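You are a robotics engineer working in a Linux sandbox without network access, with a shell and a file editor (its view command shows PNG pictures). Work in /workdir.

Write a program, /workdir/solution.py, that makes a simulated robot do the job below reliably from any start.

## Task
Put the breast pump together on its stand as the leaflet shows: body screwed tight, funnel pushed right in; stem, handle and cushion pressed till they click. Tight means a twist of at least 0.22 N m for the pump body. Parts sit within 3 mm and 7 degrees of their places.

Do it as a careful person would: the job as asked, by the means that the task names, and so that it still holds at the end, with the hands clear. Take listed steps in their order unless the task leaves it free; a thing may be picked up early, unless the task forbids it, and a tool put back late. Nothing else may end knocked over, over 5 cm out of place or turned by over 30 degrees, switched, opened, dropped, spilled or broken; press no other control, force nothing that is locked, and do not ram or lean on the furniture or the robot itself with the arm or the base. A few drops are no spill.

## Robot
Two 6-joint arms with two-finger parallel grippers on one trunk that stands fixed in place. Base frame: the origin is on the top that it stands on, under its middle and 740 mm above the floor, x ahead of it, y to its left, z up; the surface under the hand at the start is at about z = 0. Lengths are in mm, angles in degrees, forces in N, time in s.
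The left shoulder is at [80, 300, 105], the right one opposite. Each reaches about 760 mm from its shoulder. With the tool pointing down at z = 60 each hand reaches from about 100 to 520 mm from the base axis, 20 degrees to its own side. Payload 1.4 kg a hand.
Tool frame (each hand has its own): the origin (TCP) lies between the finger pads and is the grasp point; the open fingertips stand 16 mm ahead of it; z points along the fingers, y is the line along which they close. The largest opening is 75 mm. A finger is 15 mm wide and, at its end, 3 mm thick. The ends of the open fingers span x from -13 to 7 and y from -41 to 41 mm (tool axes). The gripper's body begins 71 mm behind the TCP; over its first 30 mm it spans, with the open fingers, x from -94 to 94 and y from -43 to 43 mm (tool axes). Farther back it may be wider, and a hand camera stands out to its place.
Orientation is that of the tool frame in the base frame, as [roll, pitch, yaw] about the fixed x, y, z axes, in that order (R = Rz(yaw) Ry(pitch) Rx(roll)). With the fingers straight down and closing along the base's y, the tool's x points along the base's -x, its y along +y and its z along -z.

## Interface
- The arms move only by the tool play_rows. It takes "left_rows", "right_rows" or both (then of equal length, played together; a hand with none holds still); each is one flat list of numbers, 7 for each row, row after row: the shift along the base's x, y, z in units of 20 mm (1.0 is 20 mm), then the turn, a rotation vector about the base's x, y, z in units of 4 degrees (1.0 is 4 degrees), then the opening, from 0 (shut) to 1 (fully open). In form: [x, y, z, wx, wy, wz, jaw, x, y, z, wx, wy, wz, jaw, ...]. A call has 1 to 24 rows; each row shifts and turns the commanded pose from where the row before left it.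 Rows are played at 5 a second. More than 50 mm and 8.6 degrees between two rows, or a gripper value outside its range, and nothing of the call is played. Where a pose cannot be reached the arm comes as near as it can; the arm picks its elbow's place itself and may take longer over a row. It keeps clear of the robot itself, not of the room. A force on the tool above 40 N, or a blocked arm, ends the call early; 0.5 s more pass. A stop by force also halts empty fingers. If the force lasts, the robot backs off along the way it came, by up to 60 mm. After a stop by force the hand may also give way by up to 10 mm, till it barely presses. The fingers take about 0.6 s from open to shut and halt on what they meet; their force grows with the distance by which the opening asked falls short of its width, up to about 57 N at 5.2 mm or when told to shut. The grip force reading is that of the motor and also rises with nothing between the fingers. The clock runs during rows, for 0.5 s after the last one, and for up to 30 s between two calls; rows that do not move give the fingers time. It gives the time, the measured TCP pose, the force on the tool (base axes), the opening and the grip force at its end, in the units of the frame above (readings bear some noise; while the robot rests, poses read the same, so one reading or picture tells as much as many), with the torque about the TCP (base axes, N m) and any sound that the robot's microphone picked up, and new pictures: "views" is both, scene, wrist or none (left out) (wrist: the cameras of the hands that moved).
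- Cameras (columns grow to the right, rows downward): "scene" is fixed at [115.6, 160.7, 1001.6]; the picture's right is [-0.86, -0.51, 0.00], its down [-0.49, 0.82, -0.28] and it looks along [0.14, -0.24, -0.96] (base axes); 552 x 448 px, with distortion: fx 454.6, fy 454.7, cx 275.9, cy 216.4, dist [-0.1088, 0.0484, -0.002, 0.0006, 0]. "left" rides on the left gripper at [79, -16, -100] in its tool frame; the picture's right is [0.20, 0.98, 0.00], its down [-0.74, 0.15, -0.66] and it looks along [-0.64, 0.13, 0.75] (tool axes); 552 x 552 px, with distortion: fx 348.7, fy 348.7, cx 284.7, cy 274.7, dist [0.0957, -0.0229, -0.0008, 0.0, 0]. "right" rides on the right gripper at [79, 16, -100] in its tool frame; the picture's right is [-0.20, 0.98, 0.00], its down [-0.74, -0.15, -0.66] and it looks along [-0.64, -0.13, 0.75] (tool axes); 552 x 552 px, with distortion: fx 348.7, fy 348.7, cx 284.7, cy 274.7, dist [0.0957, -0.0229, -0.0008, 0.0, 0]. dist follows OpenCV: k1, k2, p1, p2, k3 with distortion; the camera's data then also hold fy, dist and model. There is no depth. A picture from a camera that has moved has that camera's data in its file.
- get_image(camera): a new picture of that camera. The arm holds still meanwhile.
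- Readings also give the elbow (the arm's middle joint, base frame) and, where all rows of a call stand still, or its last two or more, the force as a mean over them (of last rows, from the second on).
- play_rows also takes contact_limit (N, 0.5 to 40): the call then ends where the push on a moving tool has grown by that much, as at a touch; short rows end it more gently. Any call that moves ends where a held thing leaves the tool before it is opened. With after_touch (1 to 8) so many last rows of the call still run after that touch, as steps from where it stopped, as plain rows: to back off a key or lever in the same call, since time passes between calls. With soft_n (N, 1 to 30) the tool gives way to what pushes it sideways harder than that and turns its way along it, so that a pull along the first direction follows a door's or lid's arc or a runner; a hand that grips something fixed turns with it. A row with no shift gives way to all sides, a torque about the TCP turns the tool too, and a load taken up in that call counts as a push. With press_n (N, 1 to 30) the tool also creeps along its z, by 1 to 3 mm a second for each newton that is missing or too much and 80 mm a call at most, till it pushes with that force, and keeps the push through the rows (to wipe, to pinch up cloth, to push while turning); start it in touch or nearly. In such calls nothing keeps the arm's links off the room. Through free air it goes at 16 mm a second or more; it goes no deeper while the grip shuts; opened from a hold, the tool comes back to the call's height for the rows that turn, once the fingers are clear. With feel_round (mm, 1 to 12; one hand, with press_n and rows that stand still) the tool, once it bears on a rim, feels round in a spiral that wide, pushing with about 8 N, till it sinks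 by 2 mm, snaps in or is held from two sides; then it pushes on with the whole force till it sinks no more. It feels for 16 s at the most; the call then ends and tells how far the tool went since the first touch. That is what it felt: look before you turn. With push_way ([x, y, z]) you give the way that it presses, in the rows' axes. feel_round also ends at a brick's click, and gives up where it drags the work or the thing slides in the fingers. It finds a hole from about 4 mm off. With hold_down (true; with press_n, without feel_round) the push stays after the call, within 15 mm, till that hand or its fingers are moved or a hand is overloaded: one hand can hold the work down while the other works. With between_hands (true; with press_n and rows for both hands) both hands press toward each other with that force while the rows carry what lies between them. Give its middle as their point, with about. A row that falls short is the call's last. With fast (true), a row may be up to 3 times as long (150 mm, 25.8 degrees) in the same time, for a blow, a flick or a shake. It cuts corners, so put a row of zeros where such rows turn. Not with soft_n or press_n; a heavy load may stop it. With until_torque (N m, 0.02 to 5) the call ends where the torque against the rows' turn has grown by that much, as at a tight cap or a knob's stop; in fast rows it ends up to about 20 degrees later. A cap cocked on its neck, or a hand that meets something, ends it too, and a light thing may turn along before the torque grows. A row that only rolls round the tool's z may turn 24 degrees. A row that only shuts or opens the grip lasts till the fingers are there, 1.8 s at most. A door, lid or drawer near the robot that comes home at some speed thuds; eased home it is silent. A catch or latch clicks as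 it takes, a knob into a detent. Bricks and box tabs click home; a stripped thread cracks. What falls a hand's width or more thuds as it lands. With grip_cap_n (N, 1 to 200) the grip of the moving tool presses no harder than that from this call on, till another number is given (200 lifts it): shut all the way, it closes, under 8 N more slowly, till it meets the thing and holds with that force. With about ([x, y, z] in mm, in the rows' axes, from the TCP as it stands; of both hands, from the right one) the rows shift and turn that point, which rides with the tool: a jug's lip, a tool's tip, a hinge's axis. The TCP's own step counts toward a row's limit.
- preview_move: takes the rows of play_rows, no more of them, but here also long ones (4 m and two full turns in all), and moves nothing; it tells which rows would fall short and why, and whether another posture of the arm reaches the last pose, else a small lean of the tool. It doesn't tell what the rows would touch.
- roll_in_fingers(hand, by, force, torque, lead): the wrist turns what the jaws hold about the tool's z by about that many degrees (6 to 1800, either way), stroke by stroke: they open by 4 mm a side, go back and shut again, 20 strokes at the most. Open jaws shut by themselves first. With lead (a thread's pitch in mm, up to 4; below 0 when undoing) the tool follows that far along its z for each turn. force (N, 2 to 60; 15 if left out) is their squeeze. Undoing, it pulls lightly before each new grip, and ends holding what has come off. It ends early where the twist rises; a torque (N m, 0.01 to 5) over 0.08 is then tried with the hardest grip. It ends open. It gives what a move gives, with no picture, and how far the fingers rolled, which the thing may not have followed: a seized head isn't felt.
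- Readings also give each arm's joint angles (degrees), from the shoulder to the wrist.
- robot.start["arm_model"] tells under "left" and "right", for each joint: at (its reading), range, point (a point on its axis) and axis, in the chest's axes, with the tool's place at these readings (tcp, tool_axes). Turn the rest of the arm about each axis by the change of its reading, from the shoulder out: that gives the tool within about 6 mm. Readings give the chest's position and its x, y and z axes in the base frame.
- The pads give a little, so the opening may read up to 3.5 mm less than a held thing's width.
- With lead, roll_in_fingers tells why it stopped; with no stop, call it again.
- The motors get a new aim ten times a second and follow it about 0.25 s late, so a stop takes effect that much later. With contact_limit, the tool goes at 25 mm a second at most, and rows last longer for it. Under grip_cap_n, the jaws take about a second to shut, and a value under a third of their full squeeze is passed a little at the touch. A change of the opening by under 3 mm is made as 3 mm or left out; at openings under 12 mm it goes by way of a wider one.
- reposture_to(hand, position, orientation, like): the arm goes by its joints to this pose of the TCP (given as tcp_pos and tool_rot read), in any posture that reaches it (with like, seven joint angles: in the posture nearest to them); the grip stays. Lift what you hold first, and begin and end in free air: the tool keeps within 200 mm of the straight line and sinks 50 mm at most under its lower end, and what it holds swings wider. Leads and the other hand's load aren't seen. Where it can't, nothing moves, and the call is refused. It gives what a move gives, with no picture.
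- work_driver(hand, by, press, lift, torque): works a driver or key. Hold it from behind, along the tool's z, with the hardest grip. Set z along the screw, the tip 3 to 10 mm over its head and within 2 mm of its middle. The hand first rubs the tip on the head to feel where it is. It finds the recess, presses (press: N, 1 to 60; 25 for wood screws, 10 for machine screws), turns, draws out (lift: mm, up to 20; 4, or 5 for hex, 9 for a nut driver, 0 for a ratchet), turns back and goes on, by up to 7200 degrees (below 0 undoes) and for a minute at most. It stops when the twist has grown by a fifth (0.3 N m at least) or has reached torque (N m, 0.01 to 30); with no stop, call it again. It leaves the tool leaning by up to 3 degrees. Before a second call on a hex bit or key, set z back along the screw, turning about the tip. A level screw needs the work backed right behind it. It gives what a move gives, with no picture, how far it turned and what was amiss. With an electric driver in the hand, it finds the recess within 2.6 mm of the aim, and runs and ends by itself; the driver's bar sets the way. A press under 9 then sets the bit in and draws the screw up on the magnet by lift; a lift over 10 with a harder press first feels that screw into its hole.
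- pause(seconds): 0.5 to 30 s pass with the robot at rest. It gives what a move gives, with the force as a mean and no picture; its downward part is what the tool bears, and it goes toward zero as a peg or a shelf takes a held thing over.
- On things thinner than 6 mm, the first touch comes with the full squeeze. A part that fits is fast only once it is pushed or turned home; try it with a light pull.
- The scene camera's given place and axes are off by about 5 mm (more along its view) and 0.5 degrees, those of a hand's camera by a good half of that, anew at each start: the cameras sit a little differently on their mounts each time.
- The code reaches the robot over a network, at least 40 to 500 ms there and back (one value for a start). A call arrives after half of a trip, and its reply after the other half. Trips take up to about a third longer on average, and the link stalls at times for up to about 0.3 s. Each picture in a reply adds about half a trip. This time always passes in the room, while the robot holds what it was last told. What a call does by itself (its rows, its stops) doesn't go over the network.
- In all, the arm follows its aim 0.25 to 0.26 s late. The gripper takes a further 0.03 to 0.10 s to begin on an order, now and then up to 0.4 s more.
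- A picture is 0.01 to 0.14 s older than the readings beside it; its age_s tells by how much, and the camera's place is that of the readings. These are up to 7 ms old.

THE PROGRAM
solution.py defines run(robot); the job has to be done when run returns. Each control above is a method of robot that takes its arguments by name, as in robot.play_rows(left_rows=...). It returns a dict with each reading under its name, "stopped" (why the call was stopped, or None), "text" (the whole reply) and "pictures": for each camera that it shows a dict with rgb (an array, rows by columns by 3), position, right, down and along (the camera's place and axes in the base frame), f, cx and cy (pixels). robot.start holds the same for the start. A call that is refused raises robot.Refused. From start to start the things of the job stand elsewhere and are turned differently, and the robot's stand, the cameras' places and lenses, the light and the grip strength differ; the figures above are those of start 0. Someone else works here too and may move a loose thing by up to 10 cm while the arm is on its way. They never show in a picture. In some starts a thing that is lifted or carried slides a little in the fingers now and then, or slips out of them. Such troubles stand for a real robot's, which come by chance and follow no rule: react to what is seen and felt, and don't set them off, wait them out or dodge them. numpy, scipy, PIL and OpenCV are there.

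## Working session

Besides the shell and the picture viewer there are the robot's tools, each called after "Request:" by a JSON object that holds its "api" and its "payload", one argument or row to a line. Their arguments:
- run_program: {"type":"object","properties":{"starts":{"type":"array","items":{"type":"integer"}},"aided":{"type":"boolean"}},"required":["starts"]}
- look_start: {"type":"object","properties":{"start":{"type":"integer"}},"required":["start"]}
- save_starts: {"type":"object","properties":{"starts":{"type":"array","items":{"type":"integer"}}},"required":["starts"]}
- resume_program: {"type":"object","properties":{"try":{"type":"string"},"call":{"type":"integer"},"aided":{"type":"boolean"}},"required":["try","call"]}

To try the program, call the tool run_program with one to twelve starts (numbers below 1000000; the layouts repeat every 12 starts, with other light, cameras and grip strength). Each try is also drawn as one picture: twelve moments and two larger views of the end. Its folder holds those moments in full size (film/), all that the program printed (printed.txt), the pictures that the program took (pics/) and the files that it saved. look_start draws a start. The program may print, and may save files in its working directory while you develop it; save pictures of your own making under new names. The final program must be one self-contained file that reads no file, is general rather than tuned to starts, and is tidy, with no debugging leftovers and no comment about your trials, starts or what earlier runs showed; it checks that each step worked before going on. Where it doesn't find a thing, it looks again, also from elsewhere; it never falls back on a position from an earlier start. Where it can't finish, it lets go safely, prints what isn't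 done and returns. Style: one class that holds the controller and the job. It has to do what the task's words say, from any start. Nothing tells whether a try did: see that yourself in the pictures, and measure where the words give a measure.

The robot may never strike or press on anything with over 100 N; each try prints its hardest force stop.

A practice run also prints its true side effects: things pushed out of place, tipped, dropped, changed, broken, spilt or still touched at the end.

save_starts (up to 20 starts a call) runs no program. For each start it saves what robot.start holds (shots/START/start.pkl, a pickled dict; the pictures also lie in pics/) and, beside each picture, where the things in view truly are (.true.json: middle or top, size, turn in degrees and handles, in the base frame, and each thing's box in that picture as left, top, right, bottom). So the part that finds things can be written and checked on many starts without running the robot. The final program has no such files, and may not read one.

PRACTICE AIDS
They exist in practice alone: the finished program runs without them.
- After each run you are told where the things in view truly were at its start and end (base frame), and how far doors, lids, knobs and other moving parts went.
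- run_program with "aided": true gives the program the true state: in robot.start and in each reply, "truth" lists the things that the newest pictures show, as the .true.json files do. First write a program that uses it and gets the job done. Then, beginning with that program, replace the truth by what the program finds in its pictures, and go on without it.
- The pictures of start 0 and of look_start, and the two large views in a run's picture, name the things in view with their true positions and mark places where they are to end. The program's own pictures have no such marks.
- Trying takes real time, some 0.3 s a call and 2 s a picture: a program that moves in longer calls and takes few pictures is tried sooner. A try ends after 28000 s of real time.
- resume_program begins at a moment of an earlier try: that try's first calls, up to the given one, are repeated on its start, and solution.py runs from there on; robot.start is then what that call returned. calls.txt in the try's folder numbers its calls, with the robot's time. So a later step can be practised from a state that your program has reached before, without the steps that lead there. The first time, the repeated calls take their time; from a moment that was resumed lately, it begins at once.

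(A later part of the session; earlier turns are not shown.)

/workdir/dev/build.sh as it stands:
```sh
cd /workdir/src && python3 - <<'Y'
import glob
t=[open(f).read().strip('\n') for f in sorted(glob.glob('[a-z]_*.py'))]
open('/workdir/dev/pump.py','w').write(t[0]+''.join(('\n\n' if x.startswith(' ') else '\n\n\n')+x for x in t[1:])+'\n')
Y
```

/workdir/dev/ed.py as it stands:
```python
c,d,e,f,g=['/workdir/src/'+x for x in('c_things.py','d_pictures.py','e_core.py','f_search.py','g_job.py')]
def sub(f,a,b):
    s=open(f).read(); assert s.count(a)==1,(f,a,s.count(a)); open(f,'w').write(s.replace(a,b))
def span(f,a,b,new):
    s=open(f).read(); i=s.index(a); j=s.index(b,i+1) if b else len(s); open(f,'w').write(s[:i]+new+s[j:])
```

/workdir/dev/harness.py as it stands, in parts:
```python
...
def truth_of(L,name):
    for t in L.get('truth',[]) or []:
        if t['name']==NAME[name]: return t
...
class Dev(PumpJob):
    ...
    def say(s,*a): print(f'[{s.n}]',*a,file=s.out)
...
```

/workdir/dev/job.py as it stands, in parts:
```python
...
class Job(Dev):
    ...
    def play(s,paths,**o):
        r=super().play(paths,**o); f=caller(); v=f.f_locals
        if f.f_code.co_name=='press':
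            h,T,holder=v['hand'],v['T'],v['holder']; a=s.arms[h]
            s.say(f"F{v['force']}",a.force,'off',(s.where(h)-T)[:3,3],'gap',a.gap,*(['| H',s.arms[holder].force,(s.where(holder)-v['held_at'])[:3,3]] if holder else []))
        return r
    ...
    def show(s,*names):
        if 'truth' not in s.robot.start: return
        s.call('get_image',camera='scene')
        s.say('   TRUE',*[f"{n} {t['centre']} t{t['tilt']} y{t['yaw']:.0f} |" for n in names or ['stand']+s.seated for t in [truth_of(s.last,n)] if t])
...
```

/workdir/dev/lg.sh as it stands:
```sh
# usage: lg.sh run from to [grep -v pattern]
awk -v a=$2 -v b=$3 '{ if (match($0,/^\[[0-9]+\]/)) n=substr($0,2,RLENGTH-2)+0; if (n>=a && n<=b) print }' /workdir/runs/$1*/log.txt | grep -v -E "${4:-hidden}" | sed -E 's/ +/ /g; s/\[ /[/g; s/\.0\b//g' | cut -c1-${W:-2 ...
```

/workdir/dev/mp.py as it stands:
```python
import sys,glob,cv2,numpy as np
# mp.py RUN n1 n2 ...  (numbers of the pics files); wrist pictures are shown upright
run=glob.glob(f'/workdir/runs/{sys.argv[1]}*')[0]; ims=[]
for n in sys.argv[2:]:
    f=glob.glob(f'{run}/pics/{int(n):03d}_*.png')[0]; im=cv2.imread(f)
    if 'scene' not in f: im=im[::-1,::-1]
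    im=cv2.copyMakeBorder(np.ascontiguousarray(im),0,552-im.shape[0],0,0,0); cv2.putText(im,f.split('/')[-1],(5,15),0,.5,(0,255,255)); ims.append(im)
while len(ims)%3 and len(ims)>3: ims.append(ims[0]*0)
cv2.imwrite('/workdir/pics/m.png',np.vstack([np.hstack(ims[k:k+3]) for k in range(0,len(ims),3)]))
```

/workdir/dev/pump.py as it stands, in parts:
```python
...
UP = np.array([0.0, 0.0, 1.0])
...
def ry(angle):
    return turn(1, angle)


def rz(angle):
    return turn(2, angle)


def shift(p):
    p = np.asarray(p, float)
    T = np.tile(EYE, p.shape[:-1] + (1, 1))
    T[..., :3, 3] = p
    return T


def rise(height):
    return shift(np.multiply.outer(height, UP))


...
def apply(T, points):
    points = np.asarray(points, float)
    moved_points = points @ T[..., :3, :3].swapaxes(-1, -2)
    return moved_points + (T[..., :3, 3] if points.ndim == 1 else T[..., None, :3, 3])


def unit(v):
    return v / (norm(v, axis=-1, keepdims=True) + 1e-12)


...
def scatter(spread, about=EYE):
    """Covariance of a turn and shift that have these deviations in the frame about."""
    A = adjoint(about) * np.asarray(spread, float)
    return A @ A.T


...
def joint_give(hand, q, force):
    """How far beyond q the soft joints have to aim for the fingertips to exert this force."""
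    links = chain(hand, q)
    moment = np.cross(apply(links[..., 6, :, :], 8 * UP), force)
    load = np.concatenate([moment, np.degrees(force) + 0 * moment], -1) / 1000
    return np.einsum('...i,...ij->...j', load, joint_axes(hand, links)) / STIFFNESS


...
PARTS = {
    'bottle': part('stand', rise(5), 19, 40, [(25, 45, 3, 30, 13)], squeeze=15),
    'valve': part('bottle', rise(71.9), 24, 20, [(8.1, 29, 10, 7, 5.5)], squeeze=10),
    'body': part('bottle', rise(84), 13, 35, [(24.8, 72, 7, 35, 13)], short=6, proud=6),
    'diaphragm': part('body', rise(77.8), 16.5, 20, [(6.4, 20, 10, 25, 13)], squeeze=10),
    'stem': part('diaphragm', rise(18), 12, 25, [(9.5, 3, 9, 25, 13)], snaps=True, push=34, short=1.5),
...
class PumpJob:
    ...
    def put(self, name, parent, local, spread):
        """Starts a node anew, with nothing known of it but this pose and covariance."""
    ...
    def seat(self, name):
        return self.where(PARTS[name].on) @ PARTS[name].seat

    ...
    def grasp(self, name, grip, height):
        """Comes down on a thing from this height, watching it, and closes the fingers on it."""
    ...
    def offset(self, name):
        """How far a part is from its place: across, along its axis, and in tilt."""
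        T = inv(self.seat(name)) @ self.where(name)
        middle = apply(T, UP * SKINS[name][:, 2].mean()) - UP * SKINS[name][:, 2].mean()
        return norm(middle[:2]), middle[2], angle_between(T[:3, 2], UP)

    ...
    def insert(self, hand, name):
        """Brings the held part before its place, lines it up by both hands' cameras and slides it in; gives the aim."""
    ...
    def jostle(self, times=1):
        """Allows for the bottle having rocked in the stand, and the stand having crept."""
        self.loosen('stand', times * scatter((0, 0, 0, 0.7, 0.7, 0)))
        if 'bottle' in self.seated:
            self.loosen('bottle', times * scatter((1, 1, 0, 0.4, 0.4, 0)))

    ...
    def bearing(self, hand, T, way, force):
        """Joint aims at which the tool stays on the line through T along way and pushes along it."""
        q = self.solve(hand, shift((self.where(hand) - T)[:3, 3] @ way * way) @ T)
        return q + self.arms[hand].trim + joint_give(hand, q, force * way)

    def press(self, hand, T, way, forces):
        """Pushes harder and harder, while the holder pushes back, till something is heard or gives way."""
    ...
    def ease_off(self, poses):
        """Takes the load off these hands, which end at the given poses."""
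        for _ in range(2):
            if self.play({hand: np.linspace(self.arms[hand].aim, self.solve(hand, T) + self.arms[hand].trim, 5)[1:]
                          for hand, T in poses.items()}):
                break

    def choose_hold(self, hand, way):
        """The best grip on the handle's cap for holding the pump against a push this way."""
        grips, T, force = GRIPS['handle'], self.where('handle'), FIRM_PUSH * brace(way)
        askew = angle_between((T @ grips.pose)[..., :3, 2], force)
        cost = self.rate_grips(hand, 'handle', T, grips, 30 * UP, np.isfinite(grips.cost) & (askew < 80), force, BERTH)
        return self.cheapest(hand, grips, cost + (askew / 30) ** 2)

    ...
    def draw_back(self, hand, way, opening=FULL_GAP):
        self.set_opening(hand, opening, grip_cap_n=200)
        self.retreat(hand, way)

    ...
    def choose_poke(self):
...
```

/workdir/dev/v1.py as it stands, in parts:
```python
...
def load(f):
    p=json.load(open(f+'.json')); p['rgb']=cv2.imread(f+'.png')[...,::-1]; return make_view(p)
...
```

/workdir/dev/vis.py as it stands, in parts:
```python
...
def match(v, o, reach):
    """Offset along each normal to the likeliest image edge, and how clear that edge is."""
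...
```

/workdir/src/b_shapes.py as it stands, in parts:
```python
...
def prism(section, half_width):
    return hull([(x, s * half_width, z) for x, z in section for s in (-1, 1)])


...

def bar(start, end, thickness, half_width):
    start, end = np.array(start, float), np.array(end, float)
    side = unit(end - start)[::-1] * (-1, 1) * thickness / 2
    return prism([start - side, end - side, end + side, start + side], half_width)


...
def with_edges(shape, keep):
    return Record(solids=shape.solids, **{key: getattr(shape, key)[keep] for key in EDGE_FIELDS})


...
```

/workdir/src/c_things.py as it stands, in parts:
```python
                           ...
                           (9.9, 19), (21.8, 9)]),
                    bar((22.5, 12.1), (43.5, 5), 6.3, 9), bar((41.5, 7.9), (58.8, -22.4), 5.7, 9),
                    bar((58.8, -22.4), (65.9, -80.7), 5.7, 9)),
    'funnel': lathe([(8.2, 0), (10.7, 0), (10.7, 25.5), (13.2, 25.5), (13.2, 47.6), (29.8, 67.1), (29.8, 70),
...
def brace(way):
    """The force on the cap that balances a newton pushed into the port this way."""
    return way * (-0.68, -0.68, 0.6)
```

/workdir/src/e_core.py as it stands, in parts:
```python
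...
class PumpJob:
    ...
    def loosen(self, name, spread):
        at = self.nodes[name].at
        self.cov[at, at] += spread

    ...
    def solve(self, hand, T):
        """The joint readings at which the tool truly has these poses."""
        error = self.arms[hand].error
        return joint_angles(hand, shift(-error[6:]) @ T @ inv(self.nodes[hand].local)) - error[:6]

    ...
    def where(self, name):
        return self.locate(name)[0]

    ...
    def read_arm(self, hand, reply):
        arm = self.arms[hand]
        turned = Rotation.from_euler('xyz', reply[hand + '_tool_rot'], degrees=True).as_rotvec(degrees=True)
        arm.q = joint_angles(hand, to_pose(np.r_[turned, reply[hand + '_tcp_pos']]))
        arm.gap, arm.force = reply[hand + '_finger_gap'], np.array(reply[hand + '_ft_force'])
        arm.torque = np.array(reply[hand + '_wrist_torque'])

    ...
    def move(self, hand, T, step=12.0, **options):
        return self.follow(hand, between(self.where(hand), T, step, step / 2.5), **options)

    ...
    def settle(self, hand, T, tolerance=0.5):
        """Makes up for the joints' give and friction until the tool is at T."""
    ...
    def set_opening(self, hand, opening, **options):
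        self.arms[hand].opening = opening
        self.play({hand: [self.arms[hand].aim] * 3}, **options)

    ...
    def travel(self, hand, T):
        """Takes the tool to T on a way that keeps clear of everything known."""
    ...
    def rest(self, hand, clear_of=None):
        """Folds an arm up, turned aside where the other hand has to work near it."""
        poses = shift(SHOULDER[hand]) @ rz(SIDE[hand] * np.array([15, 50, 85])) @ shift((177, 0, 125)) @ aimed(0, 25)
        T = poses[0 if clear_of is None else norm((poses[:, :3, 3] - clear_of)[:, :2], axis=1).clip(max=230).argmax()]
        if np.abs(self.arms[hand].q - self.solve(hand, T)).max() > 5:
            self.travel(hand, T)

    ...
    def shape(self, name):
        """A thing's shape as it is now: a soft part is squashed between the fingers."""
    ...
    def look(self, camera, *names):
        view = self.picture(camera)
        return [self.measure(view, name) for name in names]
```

```bash
cd /workdir; python3 - <<'E'
import sys; sys.path.insert(0,'dev')
from ed import *
b='/workdir/src/b_shapes.py'
sub(b,'''def bar(start, end, thickness, half_width):
    start, end''','''def bar(start, end, thickness, half_width):
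    """A piece of a bent lever, whose ends show no edges."""
    start, end''')
sub(b,"    return prism([start - side, end - side, end + side, start + side], half_width)","""    shape = prism([start - side, end - side, end + side, start + side], half_width)
    return with_edges(shape, norm((shape.a - shape.b)[:, ::2], axis=1) > 2 * thickness)""")
sub(c,"""bar((22.5, 12.1), (43.5, 5), 6.3, 9), bar((41.5, 7.9), (58.8, -22.4), 5.7, 9),
                    bar((58.8, -22.4), (65.9, -80.7), 5.7, 9)),""","""bar((22.5, 12.6), (43.6, 5.4), 6.3, 9.4), bar((41.7, 8), (57.7, -20.3), 5.7, 9.4),
                    bar((57.7, -20.3), (65.1, -80.8), 5.7, 9.4)),""")
E
sh dev/build.sh; cat > dev/cw.py <<'E'
# the cushion's true offset from the funnel before each poke, and the force at the click
from harness import *
import glob,re
for d in sorted(sum([glob.glob(f'/workdir/runs/{r}*') for r in sys.argv[1:]],[])):
    calls=pickle.load(open(d+'/calls.pkl','rb')); log=open(d+'/log.txt').read().split('\n'); out=[]
    k0=next((i for i,l in enumerate(log) if 'in cushion' in l),None)
    for i,l in enumerate(log[k0:],k0):
        if 'GRASP handle' in l:
            n=int(re.match(r'\[(\d+)',l)[1])
            while calls[n][0]!='get_image': n-=1
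            L=calls[n][2]; cu,fu=truth_of(L,'cushion'),truth_of(L,'funnel')
            if cu and fu:
                bo=next(truth_of(c[2],'body') for c in calls[n::-1] if truth_of(c[2],'body'))
                R=(rz(bo['yaw'])@ry(-fu['tilt']))[:3,:3]; out.append(f"{R.T@(np.array(cu['centre'])-fu['centre'])-(0,0,29)} t{cu['tilt']-fu['tilt']}")
        if 'snap' in l: out.append('SNAP '+log[i-1].split()[1])
    print(d[-12:],*out)
E
cd dev; python3 cw.py 058 061
```

```text
/058_start80 [-0.5 -0.3  2.1] t0 SNAP F8
/058_start81 [-0.4 -0.3  1.9] t0 SNAP F12
/058_start82 [-0.2  0.2  1.6] t0 SNAP F12
/058_start83 [-0.1  0.7  2.4] t0 SNAP F16
/058_start84 [0.3 0.3 1.7] t0 SNAP F22
/058_start85 [-0.4 -0.3  1.9] t0 SNAP F22
/058_start86 [-0.1 -0.3  2.4] t0 SNAP F22
/058_start87 [0.8 0.7 1.8] t0 SNAP F12
/058_start88 [-0.1  0.3  2.4] t0 SNAP F12
/058_start89 [ 0.9 -0.2  1.7] t-1 SNAP F19
/058_start90 [ 0.3 -0.6  2.6] t0 SNAP F12
/058_start91 [-0.2 -0.6  1.5] t0 SNAP F19
061_start100 [0.7 0.3 2. ] t-1 SNAP F19
061_start101 [-0.2  0.7  1.6] t0 SNAP F24
061_start102 [-4.1  0.3  3.9] t-7 [-3.6 -0.1  3.1] t-7 [-5.2  0.1  5.8] t-7 [-0.2 -0.3  1.5] t0 SNAP F28
061_start103 [0.1 0.3 2.1] t0 SNAP F12
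061_start105 [-0.4  0.1  1.9] t0 [-0.1  0.2  1.4] t0 [-0.5  0.6  2.1] t0 SNAP F19
/061_start92 [-0.1  0.2  2.4] t0 [0.1 0.7 2. ] t0 SNAP F22
/061_start94 [ 0.6 -0.2  2.1] t-1 SNAP F19
/061_start95 [ 0.1 -0.6  2. ] t0 SNAP F19
/061_start96 [0.4 0.6 2.4] t-1 SNAP F12
/061_start97 [-0.   0.6  2.3] t0 SNAP F22
/061_start98 [ 0.1 -0.   2.9] t0 SNAP F19
/061_start99 [-0.2 -0.1  2.5] t0 SNAP F16
```

```bash
cd /workdir; sed -n 617,634p runs/061_start102/calls.txt | cut -c1-110; sed -n 662,669p runs/061_start102/calls.txt | cut -c1-110; W=170 sh dev/lg.sh 061_start102 616 632; cat > dev/x_wedge.py <<'E'
from job import *
def prep(s):
    for h,a in s.arms.items():
        s.read_arm(h,s.robot.start); a.aim=a.q; a.trim=np.zeros(6); a.opening=a.gap; a.held=None
    s.put('cushion','funnel',PARTS['cushion'].seat,scatter((3,3,1,3,3,3))); s.jostle(2); s.loosen('funnel',scatter((2,2,0,.5,.5,.5)))
E
```

```text
617 972.5 s play_rows
618 973.5 s play_rows
619 974.6 s play_rows
620 975.6 s play_rows
621 976.6 s play_rows
622 977.6 s play_rows
623 978.7 s play_rows
624 979.8 s play_rows
625 981.4 s play_rows
626 983.0 s play_rows
627 988.5 s play_rows
628 989.9 s play_rows
629 991.5 s play_rows
630 992.7 s play_rows
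631 992.8 s get_image
632 994.6 s play_rows
633 1000.3 s play_rows
634 1001.5 s play_rows
662 1035.4 s play_rows
663 1036.8 s play_rows
664 1038.6 s play_rows
665 1040.2 s play_rows
666 1041.8 s play_rows
667 1042.0 s get_image
668 1045.4 s play_rows
669 1050.9 s play_rows
[616] right body q0.69 s0.38 sur1 [0.1 0.1 -0.1 -0.4 0.5 -0. ] d223 r0.4 e[1.5 -1.3 -1.7] t0
[616] right funnel q0.59 s0.52 sur0 [-0.1 -0.2 0. -0. -0. -0. ] d248 r-0 e[1. -1.4 -0.6] t55
[616] right cushion q0.67 s0.37 sur0 [0.1 0.1 0.1 -0.3 -0. 0.2] d260 r-0 e[1.3 -2.1 -1.4] t55
[616] in cushion 6 [0.9 6.2 0.1] F [-0.4 0.9 0.7] gap 43.6
[631] left funnel q0.47 s0.32 sur10 [-1.7 0.1 -0.1 0.3 0.6 0.7] d169 r0.4 e[2. -2.4 -0.6] t58
[631] left funnel q0.49 s0.33 sur3 [-1.6 0.7 -0.1 -0.7 1.3 0.3] d169 r0.6 e[2. -2.4 -0.6] t58
[631] left funnel q0.47 s0.43 sur0 [0.5 -0.1 -0. -2.1 2.8 4.2] d169 r-3.6 e[2. -2.4 -0.6] t58
[631] left cushion q0.57 s0.92 sur10 [5. -1.9 -0.4 -3.4 5. 5.5] d154 r-4.8 e[3.9 -8.3 1.9] t51
[632] GRASP handle right cost 0.9 lean 63 
```

```bash
cd /workdir; cat >> dev/x_wedge.py <<'E'
class X(Job):
    K,F0=2.5,2
    def poke(s,name):
        axis, grip = s.seat(name)[:3, 2], s.choose_poke(); hand = grip.hand
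        s.rest(OTHER[hand]); s.nodes[name].local = PARTS[name].seat; s.loosen(name,scatter((5,5,0,4,4,4)))
        s.set_opening(hand, grip.opening, grip_cap_n=200)
        s.travel(hand, s.seat(name) @ rise(25) @ grip.pose)
        s.look(hand, PARTS[name].on, name)
        sag=apply(s.where(name),16*UP)-apply(s.seat(name),16*UP); proud=sag@axis; sag-=proud*axis; s.say('SAG',sag,proud,s.offset(name))
        s.settle(hand, shift(sag)@s.seat(name) @ rise(18) @ grip.pose, 0.8)
        s.grasp('handle', s.choose_hold(OTHER[hand], -axis), 30); s.holder = OTHER[hand]
        s.move(hand, shift(-(13-proud)*axis) @ s.where(hand), 2)
        poses = {h: s.where(h) for h in (hand, s.holder)}
        s.press(hand,poses[hand],-axis,[4,4]); s.show('cushion','funnel')
        for k in (.5,1,1.5,2,2.5):
            s.press(hand,shift(-k*sag)@poses[hand],-axis,[s.F0]); s.show('cushion','funnel')
        poses[hand]=shift(-sag)@poses[hand]
        s.press(hand, poses[hand], -axis, FORCES); s.ease_off(poses); s.jostle()
        s.draw_back(hand, 32 * axis, grip.opening - 8); s.nodes[name].local = PARTS[name].seat
def f(s):
    prep(s); s.heard=''; s.poke('cushion'); s.draw_back(s.holder,30*UP); s.holder=None; s.show('cushion','funnel')
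E
cat > solution.py <<'E'
import sys; sys.path.insert(0,'/workdir/dev')
from x_wedge import *
def run(robot): go(robot, ck='/workdir/runs/061_start102/ck585.pkl', f=f, cls=X)
E
```

```text
(no output)
```

Request:
{"api": "resume_program", "payload": {
  "try": "061_start102",
  "call": 626,
  "aided": true
}}

```text
start 102: the program ran to its end; ended at 1049 s after 50 calls; force stops 0; side effects: none; picture: runs/062_start102/film.png
truly, at the start (base frame, mm): pump stand middle [307.0, 202.0, 12.0], turned -31.0 degrees; milk collecting bottle middle [305.0, 430.0, 52.0], turned -90.0 degrees; duckbill valve middle [102.0, 475.0, 19.0], turned -125.0 degrees; pump diaphragm middle [111.0, 12.0, 15.0], turned -24.0 degrees; pump funnel middle [268.0, -32.0, 39.0], turned -87.0 degrees; pull stem middle [193.0, -93.0, 21.0], turned -87.0 degrees; pump handle middle [334.0, -101.0, 56.0], turned -87.0 degrees; funnel cushion middle [259.0, -135.0, 19.0], turned -87.0 degrees; breast pump leaflet middle [538.0, 221.0, 133.0], turned -91.0 degrees; yellow whale t-shirt middle [504.0, -197.0, 33.0], its own corners (two of the hem, then the upper outer ends) [[592.0, -162.0, 13.0], [510.0, -157.0, 2.0], [427.0, -129.0, 4.0], [539.0, -289.0, 1.0]], the middle of its top edge [423.0, -235.0, 6.0], 21% lying open; blue drying tray middle [265.0, -85.0, 53.0], turned -87.0 degrees; grey drying tray middle [250.0, 490.0, 16.0], turned -90.0 degrees; folded blue t-shirt middle [494.0, 594.0, 30.0], turned 91.0 degrees; folded grey t-shirt middle [498.0, 601.0, 10.0], turned 89.0 degrees
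truly, at the end (base frame, mm): pump stand middle [307.0, 210.0, 12.0], turned -36.0 degrees; milk collecting bottle middle [307.0, 210.0, 53.0], turned 11.0 degrees; pump funnel middle [287.0, 259.0, 164.0], turned 10.0 degrees; pump body middle [303.0, 220.0, 136.0], turned -67.0 degrees; pull stem middle [307.0, 210.0, 202.0], turned -34.0 degrees; pump handle middle [316.0, 190.0, 145.0], turned -67.0 degrees; funnel cushion middle [274.0, 285.0, 179.0], turned 12.0 degrees; breast pump leaflet middle [538.0, 221.0, 133.0], turned -91.0 degrees; grey drying tray middle [250.0, 490.0, 16.0], turned -90.0 degrees; blue drying tray middle [266.0, -83.0, 53.0], turned -87.0 degrees; folded blue t-shirt middle [494.0, 594.0, 30.0], turned 91.0 degrees; folded grey t-shirt middle [498.0, 601.0, 10.0], turned 89.0 degrees
```

```bash
cd /workdir; W=170 sh dev/lg.sh 062_start102 0 60 'handle q'; python3 dev/mp.py 062_start102 $(ls runs/062_start102/pics | grep -E "left.png" | head -1 | cut -c1-3)
```

```text
(no output)
```

View /workdir/pics/m.png

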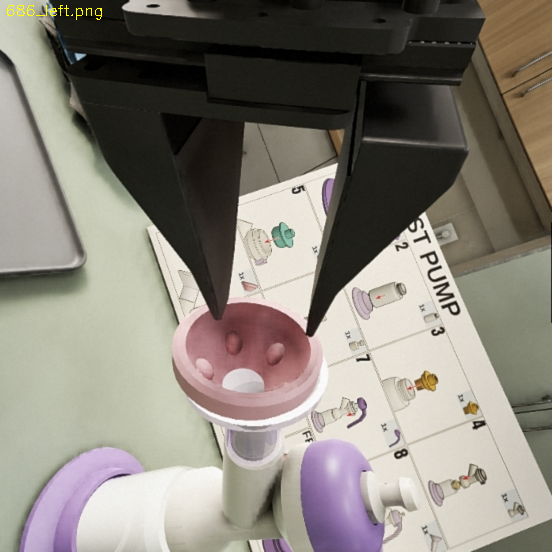

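```bash
cd /workdir; W=190 sh dev/lg.sh 062_start102 0 900 'handle q'
```

```text
[590] left funnel q0.47 s0.47 sur3 [-1.1 1.5 -1.1 -3.9 0.2 1.7] d169 r-2.5 e[1.9 -1.5 -0.7] t58
[590] left funnel q0.45 s0.49 sur2 [-1. 1.7 -1.2 -4.4 0.2 2.1] d169 r-3 e[1.9 -1.5 -0.7] t58
[590] left funnel q0.39 s0.34 sur1 [0.9 -3.1 2.3 4.4 2. -0.2] d169 r1.8 e[1.9 -1.5 -0.7] t58
[590] left cushion q0.39 s0.94 sur3 [1.6 -0.1 -0.1 -6.7 -2.8 5.9] d152 r-9.5 e[1.9 -6.1 0.9] t51
[590] left cushion q0.38 s0.94 sur2 [1.6 -0.2 0.3 -6.7 -2.8 5.9] d152 r-9.5 e[1.9 -6.1 0.9] t51
[590] left cushion q0.39 s0.94 sur1 [1.6 -0.1 0.9 -6.8 -2.9 5.9] d152 r-9.6 e[1.9 -6.1 0.9] t51
[590] SAG [0. 0. 0.] 0 (np.float64(9.632730724911704e-14), np.float64(7.105427357601002e-14), np.float64(0.00011459665254114654))
[591] GRASP handle right cost 0.9 lean 63 
[601] gap 49
[603] F4 [0.1 -1.1 0.1] off [-1.1 -0.1 -0.4] gap 32.8 | H [-0.1 0.1 1.8] [-0.7 1. -0.4]
[604] F4 [0.5 -1.6 0.2] off [-1.1 -0.1 -0.4] gap 32.8 | H [-0.2 -0.6 2.1] [-0.7 1.1 -0.4]
[605] TRUE cushion [276, 286, 179] t50 y12 | funnel [288, 259, 164] t58 y10 |
[606] F2 [0.3 1.7 0.4] off [-0.3 0.6 0.1] gap 32.8 | H [-2.6 -4.9 -0.3] [0.9 0.1 0.1]
[607] TRUE cushion [276, 287, 178] t50 y12 | funnel [288, 260, 164] t58 y10 |
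[608] F2 [-0.4 0.2 -0.3] off [-0.3 0.2 0.9] gap 32.8 | H [-3.3 -4.1 0.1] [-0.1 0.5 -0. ]
[609] TRUE cushion [276, 287, 179] t50 y12 | funnel [288, 260, 164] t57 y10 |
[610] F2 [-0.1 0.2 -1.4] off [-0.3 0.3 1. ] gap 32.8 | H [-2.9 -3.8 0. ] [0. 0. 0.]
[611] TRUE cushion [276, 287, 179] t50 y12 | funnel [288, 260, 164] t57 y10 |
[612] F2 [-0.2 0.4 -1. ] off [-0.2 0.3 1. ] gap 32.8 | H [-2.7 -2.5 0. ] [0. -0. 0.]
[613] TRUE cushion [276, 287, 179] t50 y12 | funnel [288, 260, 164] t57 y10 |
[614] F2 [0.7 0.5 -1.6] off [-0.2 0.3 1. ] gap 32.8 | H [-1.9 -2.8 1. ] [-0.4 0.2 -0.1]
[615] TRUE cushion [276, 287, 179] t50 y12 | funnel [288, 260, 164] t57 y10 |
[616] F4 [-0.3 -0.4 -1.4] off [-0.8 0.7 1.2] gap 32.8 | H [-0.8 -0.7 2.6] [-0.9 1.7 0.1]
[617] F4 [0.5 -0.7 -2.3] off [-0.6 1.1 1.6] gap 32.8 | H [0.2 -0.6 2.6] [-1. 1.8 0.1]
[618] F4 [0.1 -2.4 -0.3] off [-1.4 1.8 1.1] gap 32.8 | H [-0.4 -0.7 2.2] [-1. 1.8 0.1]
[619] F8 [-0.6 -0.5 -1.7] off [-1.9 1. 1.9] gap 32.8 | H [1. -0.6 4.3] [-2.7 3.6 -0.1]
[620] F12 [0.2 1.2 1.2] off [-2.5 0. 1.7] gap 32.8 | H [0.4 -1.7 4. ] [-4. 5.3 -0.2]
[621] F16 [0. 5.3 3.7] off [-2.8 -1. 1.5] gap 32.8 | H [1.8 -3.3 5.6] [-4.5 5.6 -0.5]
[622] F19 [-2.2 8.5 6.7] off [-2.4 -2.2 1.8] gap 32.8 | H [-0.2 -10.6 3.7] [-4.5 5.6 -0.6]
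[623] F22 [-3.9 11. 7.8] off [-2.1 -2.9 1.6] gap 32.8 | H [1.8 -12.7 6.8] [-4.8 5.9 -0.9]
[624] F24 [-5.7 11.9 9.2] off [-0.8 -3.7 1.7] gap 32.8 | H [3.5 -12.6 8.3] [-4.4 5.4 -1.5]
[625] F26 [-5.7 15.2 9.6] off [-1. -4.7 1.6] gap 32.8 | H [4.5 -16.1 9.6] [-5.1 5.2 -1.8]
[626] F28 [-5.3 14.6 11.7] off [-1.2 -5.1 1.6] gap 32.8 | H [2. -18.3 9.8] [-5.3 5. -2.3]
[627] F30 [-6.3 15.5 10.6] off [-0.9 -5.2 1.7] gap 32.8 | H [5.7 -17.3 13.8] [-5.5 5.3 -2.5]
[628] F32 [-6.7 15.4 11. ] off [-0.7 -6. 1.9] gap 32.8 | H [8. -17.5 15.2] [-6. 5. -2.7]
[629] F34 [-7. 20.1 14.4] off [0.3 -6.9 1.9] gap 32.8 | H [6.2 -20.7 15.5] [-5.9 4.6 -2.9]
[635] TRUE cushion [274, 285, 179] t53 y12 | funnel [287, 259, 164] t58 y10 |
```

```bash
cd /workdir; sed -i 's/s.loosen(name,scatter((5,5,0,4,4,4)))/s.loosen(name,scatter((7,7,0,3,3,3),rise(21)))/' dev/x_wedge.py
```

```text
(no output)
```

Request:
{"api": "resume_program", "payload": {
  "try": "061_start102",
  "call": 626,
  "aided": true
}}

```text
start 102: the program ran to its end; ended at 1046 s after 48 calls; force stops 0; side effects: none; picture: runs/063_start102/film.png
truly, at the start (base frame, mm): pump stand middle [307.0, 202.0, 12.0], turned -31.0 degrees; milk collecting bottle middle [305.0, 430.0, 52.0], turned -90.0 degrees; duckbill valve middle [102.0, 475.0, 19.0], turned -125.0 degrees; pump diaphragm middle [111.0, 12.0, 15.0], turned -24.0 degrees; pump funnel middle [268.0, -32.0, 39.0], turned -87.0 degrees; pull stem middle [193.0, -93.0, 21.0], turned -87.0 degrees; pump handle middle [334.0, -101.0, 56.0], turned -87.0 degrees; funnel cushion middle [259.0, -135.0, 19.0], turned -87.0 degrees; breast pump leaflet middle [538.0, 221.0, 133.0], turned -91.0 degrees; yellow whale t-shirt middle [504.0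, -197.0, 33.0], its own corners (two of the hem, then the upper outer ends) [[592.0, -162.0, 13.0], [510.0, -157.0, 2.0], [427.0, -129.0, 4.0], [539.0, -289.0, 1.0]], the middle of its top edge [423.0, -235.0, 6.0], 21% lying open; blue drying tray middle [265.0, -85.0, 53.0], turned -87.0 degrees; grey drying tray middle [250.0, 490.0, 16.0], turned -90.0 degrees; folded blue t-shirt middle [494.0, 594.0, 30.0], turned 91.0 degrees; folded grey t-shirt middle [498.0, 601.0, 10.0], turned 89.0 degrees
truly, at the end (base frame, mm): pump stand middle [307.0, 210.0, 12.0], turned -36.0 degrees; milk collecting bottle middle [307.0, 210.0, 53.0], turned 11.0 degrees; pump funnel middle [287.0, 258.0, 164.0], turned 12.0 degrees; pump body middle [303.0, 220.0, 136.0], turned -68.0 degrees; pull stem middle [307.0, 210.0, 202.0], turned -34.0 degrees; pump handle middle [315.0, 190.0, 145.0], turned -67.0 degrees; funnel cushion middle [277.0, 281.0, 180.0], turned 17.0 degrees; breast pump leaflet middle [538.0, 221.0, 133.0], turned -91.0 degrees; grey drying tray middle [250.0, 490.0, 16.0], turned -90.0 degrees; blue drying tray middle [266.0, -83.0, 53.0], turned -87.0 degrees; folded blue t-shirt middle [494.0, 594.0, 30.0], turned 91.0 degrees; folded grey t-shirt middle [498.0, 601.0, 10.0], turned 89.0 degrees
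```

```bash
cd /workdir; W=190 sh dev/lg.sh 063_start102 0 900 'handle q'
```

```text
[590] left funnel q0.46 s0.47 sur3 [-0.9 1.6 -1.2 -4.1 0.4 1.8] d169 r-2.6 e[1.9 -1.5 -0.7] t58
[590] left funnel q0.44 s0.49 sur2 [-0.9 1.7 -1.2 -4.4 0.3 2. ] d169 r-2.9 e[1.9 -1.5 -0.7] t58
[590] left funnel q0.41 s0.34 sur1 [1.1 -3. 2.6 4.6 2.2 -0.7] d169 r2.3 e[1.9 -1.5 -0.7] t58
[590] left cushion q0.37 s0.94 sur4 [1.3 -0.4 0. -6.4 -3. 5.7] d152 r-9.3 e[1.7 -6. 0.9] t51
[590] left cushion q0.37 s0.94 sur3 [1.3 -0.4 0.1 -6.5 -3. 5.8] d152 r-9.3 e[1.7 -6. 0.9] t51
[590] left cushion q0.38 s0.94 sur1 [1.3 -0.2 0.5 -6.8 -3.1 6. ] d152 r-9.7 e[1.7 -6. 0.9] t51
[590] SAG [0. 0. 0.] 0 (np.float64(1.3736455321977772e-13), np.float64(6.750155989720952e-14), np.float64(0.00011459665254114654))
[591] GRASP handle right cost 0.9 lean 63 
[601] gap 49
[603] F4 [-0.4 -1.6 -1.1] off [-1. 0.1 -0.6] gap 32.8 | H [0.2 0.2 2.1] [-1.7 1.2 -0.4]
[604] F4 [-0.8 -1.9 -1.1] off [-0.9 0.2 0.3] gap 32.8 | H [0.4 0.3 3.5] [-1.7 1.3 -0.4]
[605] TRUE cushion [275, 286, 179] t53 y11 | funnel [287, 259, 164] t58 y10 |
[606] F2 [-0.2 -1.4 -1.5] off [-0.4 1.4 1. ] gap 32.8 | H [-2.6 -3.4 0.9] [-0.4 0.2 0.2]
[607] TRUE cushion [275, 286, 179] t53 y11 | funnel [287, 259, 164] t58 y10 |
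[608] F2 [0.5 -2.2 -1.2] off [-0.6 2.7 1.8] gap 32.8 | H [-2.6 -4.5 -0.4] [0. 0.3 -0.1]
[609] TRUE cushion [275, 286, 179] t53 y12 | funnel [287, 260, 164] t58 y10 |
[610] F2 [-1.2 -1.8 -1.2] off [-0.5 2.8 2.3] gap 32.8 | H [-2.6 -4.2 0.1] [-0. 0. -0.]
[611] TRUE cushion [275, 286, 179] t53 y12 | funnel [287, 260, 164] t58 y10 |
[612] F2 [-0.4 -1.9 -0.3] off [-0.4 2.5 2.9] gap 32.8 | H [-2.4 -3. 0.2] [-0. 0.1 -0. ]
[613] TRUE cushion [275, 286, 179] t54 y13 | funnel [287, 260, 164] t58 y10 |
[614] F2 [0.2 -0.4 0.4] off [-1.1 2.9 2.5] gap 32.8 | H [-2.1 -3.7 -0.4] [0. 0. 0.]
[615] TRUE cushion [275, 286, 179] t54 y13 | funnel [287, 260, 164] t58 y10 |
[616] F4 [-0.3 0. -0.8] off [-2.7 2.6 2.7] gap 32.8 | H [-6.3 -7.5 0.2] [-0.6 2.3 -0. ]
[617] F4 [0.6 -1.7 -1. ] off [-2.2 3.9 3.2] gap 32.8 | H [-2.3 -3.7 -0.3] [-0.6 2.4 0.3]
[618] F4 [-0.6 -1.7 -0.7] off [-2.9 4.6 3.4] gap 32.8 | H [-2.4 -4.1 0.1] [-0.7 2.4 0.3]
[619] F8 [0.9 1.5 0.6] off [-3.4 3.6 3.7] gap 32.8 | H [3.9 1. 4.4] [-2. 4. 0.3]
[620] F12 [0.4 2.1 0.3] off [-4.6 2.3 3.3] gap 32.8 | H [-0.1 -2.4 3.6] [-3.6 5.8 0.1]
[621] F16 [-0.6 3.8 3. ] off [-5.5 0. 2.8] gap 32.8 | H [-1.8 -4.9 2.2] [-4.6 7.2 -0.3]
[622] F19 [-3.4 7.7 4.3] off [-4. -1.5 3.2] gap 32.8 | H [4.1 -4.3 7.7] [-5.1 7.4 -0.5]
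[623] F22 [-3.1 8.7 8.4] off [-3.5 -3.1 3.4] gap 32.8 | H [0.7 -11.4 4.2] [-4.5 6.8 -0.7]
[624] F24 [-2.5 8.5 8.3] off [-2.5 -4.5 3.7] gap 32.8 | H [4.8 -9.9 9.2] [-4.7 6.2 -1.2]
[625] F26 [-2.7 11.3 8.1] off [-1.4 -4.6 2.7] gap 32.8 | H [2.8 -14.4 6.9] [-4.3 6.1 -1.5]
[626] F28 [-3.2 8.6 4.6] off [-2.3 -4.3 -1.1] gap 32 | H [0.1 -16.1 7.4] [-5.3 7.3 -1.8]
[627] ! play_rows None ['heard: snap']
[627] F30 [-2.9 11.2 7.8] off [-2.3 -4. -2.9] gap 31.7 | H [6.4 -11.7 12.5] [-6.2 8.2 -1.7]
[633] TRUE cushion [277, 281, 180] t57 y17 | funnel [287, 258, 164] t57 y12 |
```

```bash
cd /workdir; cat > dev/x_wedge.py <<'E'
from job import *
def prep(s):
    for h,a in s.arms.items():
        s.read_arm(h,s.robot.start); a.aim=a.q; a.trim=np.zeros(6); a.opening=a.gap; a.held=None
    s.put('cushion','funnel',PARTS['cushion'].seat,scatter((3,3,1,3,3,3))); s.jostle(2); s.loosen('funnel',scatter((2,2,0,.5,.5,.5)))
class X(Job):
    def press(self, hand, T, way, forces):
        holder, held_at = self.holder, self.where(self.holder)
        up=unit(UP-way*way[2]); side=np.cross(way,up); s=self
        for force,u,v in PLAN:
            paths = {hand: [self.bearing(hand, shift(u*up+v*side)@T, way, force)] * 2}
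            q = self.solve(holder, shift(0.3 * force * brace(way)) @ held_at)
            paths[holder] = [q + self.arms[holder].trim + joint_give(holder, q, force * brace(way))] * 2
            ok=Dev.play(self,paths); off=(s.where(hand)-T)[:3,3]; M=np.array([way,up,side]); s.say('F',force,u,v,'off',M@off,'F',M@s.arms[hand].force,'H',M@(s.where(holder)-held_at)[:3,3])
            if force>=16: s.show('cushion','funnel')
            if not ok or self.heard: break
def f(s):
    prep(s); s.heard=''; s.poke('cushion'); s.draw_back(s.holder,30*UP); s.holder=None; s.show('cushion','funnel')
PLAN=[(4,0,0),(4,0,0),(8,0,0),(12,0,0),(16,0,0),(20,0,0),(20,3,0),(20,6,0),(20,9,0),(20,3,0),(20,-3,0),(20,-6,0),(20,-9,0),(20,0,0),(20,0,6),(20,0,-6),(24,0,0),(28,0,0),(30,0,0),(32,0,0)]
E
```

```text
(no output)
```

Request:
{"api": "resume_program", "payload": {
  "try": "061_start102",
  "call": 626,
  "aided": true
}}

```text
start 102: the program ran to its end; ended at 1049 s after 59 calls; force stops 0; side effects: none; picture: runs/064_start102/film.png
truly, at the start (base frame, mm): pump stand middle [307.0, 202.0, 12.0], turned -31.0 degrees; milk collecting bottle middle [305.0, 430.0, 52.0], turned -90.0 degrees; duckbill valve middle [102.0, 475.0, 19.0], turned -125.0 degrees; pump diaphragm middle [111.0, 12.0, 15.0], turned -24.0 degrees; pump funnel middle [268.0, -32.0, 39.0], turned -87.0 degrees; pull stem middle [193.0, -93.0, 21.0], turned -87.0 degrees; pump handle middle [334.0, -101.0, 56.0], turned -87.0 degrees; funnel cushion middle [259.0, -135.0, 19.0], turned -87.0 degrees; breast pump leaflet middle [538.0, 221.0, 133.0], turned -91.0 degrees; yellow whale t-shirt middle [504.0, -197.0, 33.0], its own corners (two of the hem, then the upper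 outer ends) [[592.0, -162.0, 13.0], [510.0, -157.0, 2.0], [427.0, -129.0, 4.0], [539.0, -289.0, 1.0]], the middle of its top edge [423.0, -235.0, 6.0], 21% lying open; blue drying tray middle [265.0, -85.0, 53.0], turned -87.0 degrees; grey drying tray middle [250.0, 490.0, 16.0], turned -90.0 degrees; folded blue t-shirt middle [494.0, 594.0, 30.0], turned 91.0 degrees; folded grey t-shirt middle [498.0, 601.0, 10.0], turned 89.0 degrees
truly, at the end (base frame, mm): pump stand middle [307.0, 208.0, 12.0], turned -37.0 degrees; milk collecting bottle middle [308.0, 207.0, 53.0], turned 11.0 degrees; pump funnel middle [288.0, 256.0, 164.0], turned 10.0 degrees; pump body middle [304.0, 217.0, 136.0], turned -68.0 degrees; pull stem middle [307.0, 207.0, 202.0], turned -34.0 degrees; pump handle middle [316.0, 187.0, 145.0], turned -67.0 degrees; funnel cushion middle [277.0, 280.0, 180.0], turned 13.0 degrees; breast pump leaflet middle [538.0, 221.0, 133.0], turned -91.0 degrees; grey drying tray middle [250.0, 490.0, 16.0], turned -90.0 degrees; blue drying tray middle [266.0, -83.0, 53.0], turned -87.0 degrees; folded blue t-shirt middle [494.0, 594.0, 30.0], turned 91.0 degrees; folded grey t-shirt middle [498.0, 601.0, 10.0], turned 89.0 degrees
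```

```bash
cd /workdir; W=190 sh dev/lg.sh 064_start102 0 900 ' q0'
```

```text
[591] GRASP handle right cost 0.8 lean 63 
[601] gap 49
[603] F 4 0 0 off [-0.8 -0.6 1.6] F [2.3 -0.5 0.3] H [-1.3 -0.9 1.2]
[604] F 4 0 0 off [-1.1 -0.3 1.5] F [1.9 -0.9 1.5] H [-1.3 -0.9 1.2]
[605] F 8 0 0 off [-0.8 0.4 2.6] F [0.3 -0.9 -0.3] H [-1.7 -1.8 1.1]
[606] F 12 0 0 off [0.1 0.6 3.7] F [-2. 0.8 -0.4] H [-3.2 -2.9 1.8]
[607] F 16 0 0 off [1.2 0.4 5.2] F [-4.6 -0.2 -0.5] H [-4.7 -4.1 2.6]
[608] TRUE cushion [274, 287, 180] t48 y12 | funnel [286, 261, 165] t55 y9 |
[609] F 20 0 0 off [2.2 0.9 4.9] F [-11.6 -0.7 0.1] H [-5.2 -4.9 2.7]
[610] TRUE cushion [274, 287, 180] t48 y12 | funnel [286, 261, 165] t55 y9 |
[611] F 20 3 0 off [3.3 2.6 4.4] F [-7.9 -1.4 0.6] H [-4.5 -4.4 2.6]
[612] TRUE cushion [275, 286, 181] t47 y12 | funnel [287, 260, 165] t54 y8 |
[613] F 20 6 0 off [4.3 4.1 3.7] F [-14.8 -1.5 -0.7] H [-3.7 -4.3 2.2]
[614] TRUE cushion [276, 285, 182] t46 y12 | funnel [287, 259, 165] t54 y8 |
[615] F 20 9 0 off [4.3 4.8 3.5] F [-11. -3. 1.7] H [-3.5 -4.3 2.2]
[616] TRUE cushion [276, 285, 182] t46 y11 | funnel [288, 259, 165] t53 y8 |
[617] F 20 3 0 off [4.4 3.4 3.9] F [-11.8 1.4 -0.2] H [-3.5 -4.3 2.3]
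[618] TRUE cushion [276, 285, 181] t47 y12 | funnel [288, 259, 165] t54 y8 |
[619] F 20 -3 0 off [4.6 1.7 3.5] F [-12.3 2.9 -0.3] H [-3.5 -4.3 2.3]
[620] TRUE cushion [276, 285, 180] t48 y12 | funnel [288, 259, 165] t55 y9 |
[621] F 20 -6 0 off [4.8 1.2 3.4] F [-12.4 3.4 1.2] H [-3.5 -4.3 2.4]
[622] TRUE cushion [277, 285, 180] t49 y12 | funnel [288, 259, 165] t55 y9 |
[623] F 20 -9 0 off [5.2 0.8 3.7] F [-15.4 3.1 -0.4] H [-3.4 -4.3 2.3]
[624] TRUE cushion [277, 285, 180] t50 y13 | funnel [287, 259, 164] t56 y9 |
[625] F 20 0 0 off [5.8 4. 3.2] F [-15.9 -0.4 0.2] H [-3. -3.9 2.5]
[626] TRUE cushion [278, 284, 181] t48 y12 | funnel [288, 258, 165] t54 y8 |
[627] F 20 0 6 off [5.4 3.7 5.4] F [-13. 1.9 -3.1] H [-3.2 -4. 2.9]
[628] TRUE cushion [276, 284, 181] t48 y12 | funnel [287, 258, 165] t54 y9 |
[629] F 20 0 -6 off [6.9 4.4 -0.4] F [-17.8 1.6 3.1] H [-1.8 -3. 2. ]
[630] TRUE cushion [281, 283, 181] t48 y11 | funnel [290, 257, 165] t54 y8 |
[631] F 24 0 0 off [7.2 4.8 2. ] F [-17.4 2.7 0.1] H [-2.1 -3.9 2.7]
[632] TRUE cushion [279, 283, 182] t48 y12 | funnel [289, 257, 165] t54 y9 |
[633] F 28 0 0 off [7.4 5.1 3. ] F [-22.3 1.9 -1.1] H [-2.3 -4.6 3.2]
[634] TRUE cushion [278, 283, 182] t48 y12 | funnel [288, 257, 165] t54 y9 |
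[635] F 30 0 0 off [7.3 5.1 3.3] F [-20.7 1.6 -1.4] H [-2.7 -5.2 3.7]
[636] TRUE cushion [278, 283, 182] t48 y12 | funnel [288, 257, 165] t54 y9 |
[637] F 32 0 0 off [7.7 5.5 3.1] F [-26.1 0.7 1.7] H [-3.1 -5.6 3.8]
[638] TRUE cushion [278, 283, 182] t48 y12 | funnel [288, 257, 165] t53 y9 |
[644] TRUE cushion [277, 280, 180] t58 y13 | funnel [288, 256, 164] t58 y10 |
```

```bash
cd /workdir; grep -l -E "thud|held thing left" runs/0[3-6]*/log.txt | tr '\n' ' '; echo; grep -E "thud|held thing left" runs/0[4-6]*/log.txt | cut -c1-220 | head -30; W=170 sh dev/lg.sh 052_start68 329 350
```

```text
runs/031_start15/log.txt runs/039_start47/log.txt runs/039_start52/log.txt runs/040_start47/log.txt runs/043_start47/log.txt runs/045_start57/log.txt runs/045_start58/log.txt runs/045_start59/log.txt runs/045_start62/log.txt runs/045_start63/log.txt runs/045_start66/log.txt runs/046_start62/log.txt runs/052_start68/log.txt runs/052_start76/log.txt runs/056_start77/log.txt 
runs/040_start47/log.txt:[466]   ! play_rows stopped in row 8 (right hand): the held thing left the tool; the commanded pose is now the measured one ['stopped in row 8 (right hand): the held thing left the tool; the comm
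runs/040_start47/log.txt:[485]   ! play_rows stopped in row 4 (right hand): the held thing left the tool; the commanded pose is now the measured one ['stopped in row 4 (right hand): the held thing left the tool; the comm
runs/040_start47/log.txt:[544]   ! play_rows None ['heard: thud']
runs/040_start47/log.txt:[561]   ! play_rows stopped in row 4 (left hand): the held thing left the tool; the commanded pose is now the measured one ['stopped in row 4 (left hand): the held thing left the tool; the comman
runs/043_start47/log.txt:[460]   ! play_rows stopped in row 13 (right hand): the held thing left the tool; the commanded pose is now the measured one ['stopped in row 13 (right hand): the held thing left the tool; the co
runs/043_start47/log.txt:[474]   ! play_rows stopped in row 4 (right hand): the held thing left the tool; the commanded pose is now the measured one ['stopped in row 4 (right hand): the held thing left the tool; the comm
runs/045_start57/log.txt:[429]   ! play_rows stopped in row 13 (right hand): the held thing left the tool; the commanded pose is now the measured one ['stopped in row 13 (right hand): the held thing left the tool; the co
runs/045_start58/log.txt:[479]   ! play_rows stopped in row 10 (right hand): the held thing left the tool; the commanded pose is now the measured one ['stopped in row 10 (right hand): the held thing left the tool; the co
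runs/045_start58/log.txt:[494]   ! play_rows stopped in row 10 (right hand): the held thing left the tool; the commanded pose is now the measured one ['stopped in row 10 (right hand): the held thing left the tool; the co
runs/045_start59/log.txt:[276]   ! play_rows stopped in row 4 (left hand): the held thing left the tool; the commanded pose is now the measured one ['stopped in row 4 (left hand): the held thing left the tool; the comman
runs/045_start59/log.txt:[448]   ! play_rows stopped in row 9 (right hand): the held thing left the tool; the commanded pose is now the measured one ['stopped in row 9 (right hand): the held thing left the tool; the comm
runs/045_start59/log.txt:[468]   ! play_rows stopped in row 9 (right hand): the held thing left the tool; the commanded pose is now the measured one ['stopped in row 9 (right hand): the held thing left the tool; the comm
runs/045_start59/log.txt:[483]   ! play_rows stopped in row 13 (right hand): the held thing left the tool; the commanded pose is now the measured one ['stopped in row 13 (right hand): the held thing left the tool; the co
runs/045_start62/log.txt:[416]   ! play_rows stopped in row 10 (right hand): the held thing left the tool; the commanded pose is now the measured one ['stopped in row 10 (right hand): the held thing left the tool; the co
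runs/045_start62/log.txt:[430]   ! play_rows stopped in row 9 (right hand): the held thing left the tool; the commanded pose is now the measured one ['stopped in row 9 (right hand): the held thing left the tool; the comm
runs/045_start62/log.txt:[444]   ! play_rows stopped in row 9 (right hand): the held thing left the tool; the commanded pose is now the measured one ['stopped in row 9 (right hand): the held thing left the tool; the comm
runs/045_start63/log.txt:[460]   ! play_rows stopped in row 9 (right hand): the held thing left the tool; the commanded pose is now the measured one ['stopped in row 9 (right hand): the held thing left the tool; the comm
runs/045_start66/log.txt:[470]   ! play_rows stopped in row 13 (left hand): the held thing left the tool; the commanded pose is now the measured one ['stopped in row 13 (left hand): the held thing left the tool; the comm
runs/046_start62/log.txt:[417]   ! play_rows stopped in row 10 (right hand): the held thing left the tool; the commanded pose is now the measured one ['stopped in row 10 (right hand): the held thing left the tool; the co
runs/046_start62/log.txt:[437]   ! play_rows stopped in row 6 (right hand): the held thing left the tool; the commanded pose is now the measured one ['stopped in row 6 (right hand): the held thing left the tool; the comm
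runs/046_start62/log.txt:[453]   ! play_rows stopped in row 10 (right hand): the held thing left the tool; the commanded pose is now the measured one ['stopped in row 10 (right hand): the held thing left the tool; the co
runs/046_start62/log.txt:[469]   ! play_rows stopped in row 11 (right hand): the held thing left the tool; the commanded pose is now the measured one ['stopped in row 11 (right hand): the held thing left the tool; the co
runs/052_start68/log.txt:[343]   ! play_rows stopped in row 4 (right hand): the held thing left the tool; the commanded pose is now the measured one ['stopped in row 4 (right hand): the held thing left the tool; the comm
runs/052_start76/log.txt:[456]   ! play_rows None ['heard: thud']
runs/056_start77/log.txt:[470]   ! play_rows None ['heard: thud']
[329] scene stand q0.62 s0.41 sur0 [0. -0. -0. 0.4 0.8 -0. ] d1054 r0.1 e[-2.4 -1.4 0.6] t0
[329] scene grey tray q0.66 s0.52 sur1 [0.3 -0.2 -0.1 0.6 0.7 -0.9] d1080 r0.9 e[-1.7 -1.6 -0.8] t0
[329] scene blue tray q0.60 s0.34 sur0 [0. 0.1 0.5 -0.4 0.2 -0.7] d1147 r0.6 e[-3.3 -3.3 -0.3] t0
[332] right handle q0.60 s0.91 sur2 [-0.6 0.5 2.1 -2.6 0. -1.2] d197 r1.3 e[-3.8 -3.8 -0.3] t0
[332] GRASP handle right cost 1.6 lean 28 
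[334] right handle q0.68 s0.87 sur7 [-1.5 -0. -1. -1.2 0.6 -0.9] d176 r-0.4 e[-2.9 -1.2 -1.1] t0
[336] right handle q0.70 s0.90 sur3 [-0.8 -0.7 -0.2 -0.4 0.1 0.3] d157 r-0.6 e[-2.4 -1.1 -2.1] t0
[340] gap 48.8
[342] right handle q0.61 s0.91 sur1 [-0.7 -1.2 -0.1 0.4 0. 0.7] d155 r-0.1 e[-1.3 -2. -2.8] t0
[343] ! play_rows stopped in row 4 (right hand): the held thing left the tool; the commanded pose is now the measured one ['stopped in row 4 (right hand): the held thing 
[343] TROUBLE the handle has got away [('mount', 1897), ('put_in', 1860), ('insert', 1575), ('travel', 1046), ('play', 900), ('check_held', 910), ('lose', 920)]
[345] scene stand q0.67 s0.61 sur0 [0. -0. -0. 0.4 0.7 0.1] d1053 r-0.1 e[-2.2 -1.2 0.7] t0
[345] scene grey tray q0.65 s1.00 sur1 [0.4 -0.3 -0.2 0.7 0.3 -0.7] d1079 r0.6 e[-1.7 -1.5 -0.7] t0
[345] scene blue tray q0.58 s0.99 sur0 [0.3 0.2 -0. -0.2 0.1 -0.5] d1146 r0.4 e[-1.7 -2.4 -1. ] t0
[345] scene stand q0.67 s0.61 sur0 [0. -0. -0. 0.4 0.7 0.1] d1053 r-0.1 e[-2.2 -1.2 0.7] t0
[345] scene grey tray q0.65 s1.00 sur1 [0.4 -0.3 -0.2 0.7 0.3 -0.6] d1079 r0.5 e[-1.8 -1.5 -0.7] t0
[345] scene blue tray q0.58 s0.99 sur0 [0.3 0.1 -0. -0.2 0. -0.2] d1147 r0.1 e[-1.7 -2.3 -1. ] t0
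[345] find scene handle 0.00/0.00
[347] right blue tray q0.50 s0.41 sur14 [-0.1 -0.3 0.6 0.4 -2.2 -3.5] d315 r1.4 e[-1.7 -2.3 -1. ] t0
[347] find right handle 0.02/0.16
[348] scene stand q0.67 s0.61 sur0 [0. -0. -0. 0.1 0.3 0.1] d1054 r-0.1 e[-2.2 -0.6 0.8] t0
[348] scene grey tray q0.65 s1.00 sur1 [0.4 -0.3 -0.2 0.3 0. 0.1] d1080 r-0.2 e[-1.8 -1.5 -0.6] t0
[348] scene blue tray q0.55 s0.80 sur0 [0.3 0.1 -0.2 -0. 0.1 0.2] d1147 r-0.2 e[-2.5 -2.1 -1.2] t0
[348] find scene handle 0.00/0.00
```

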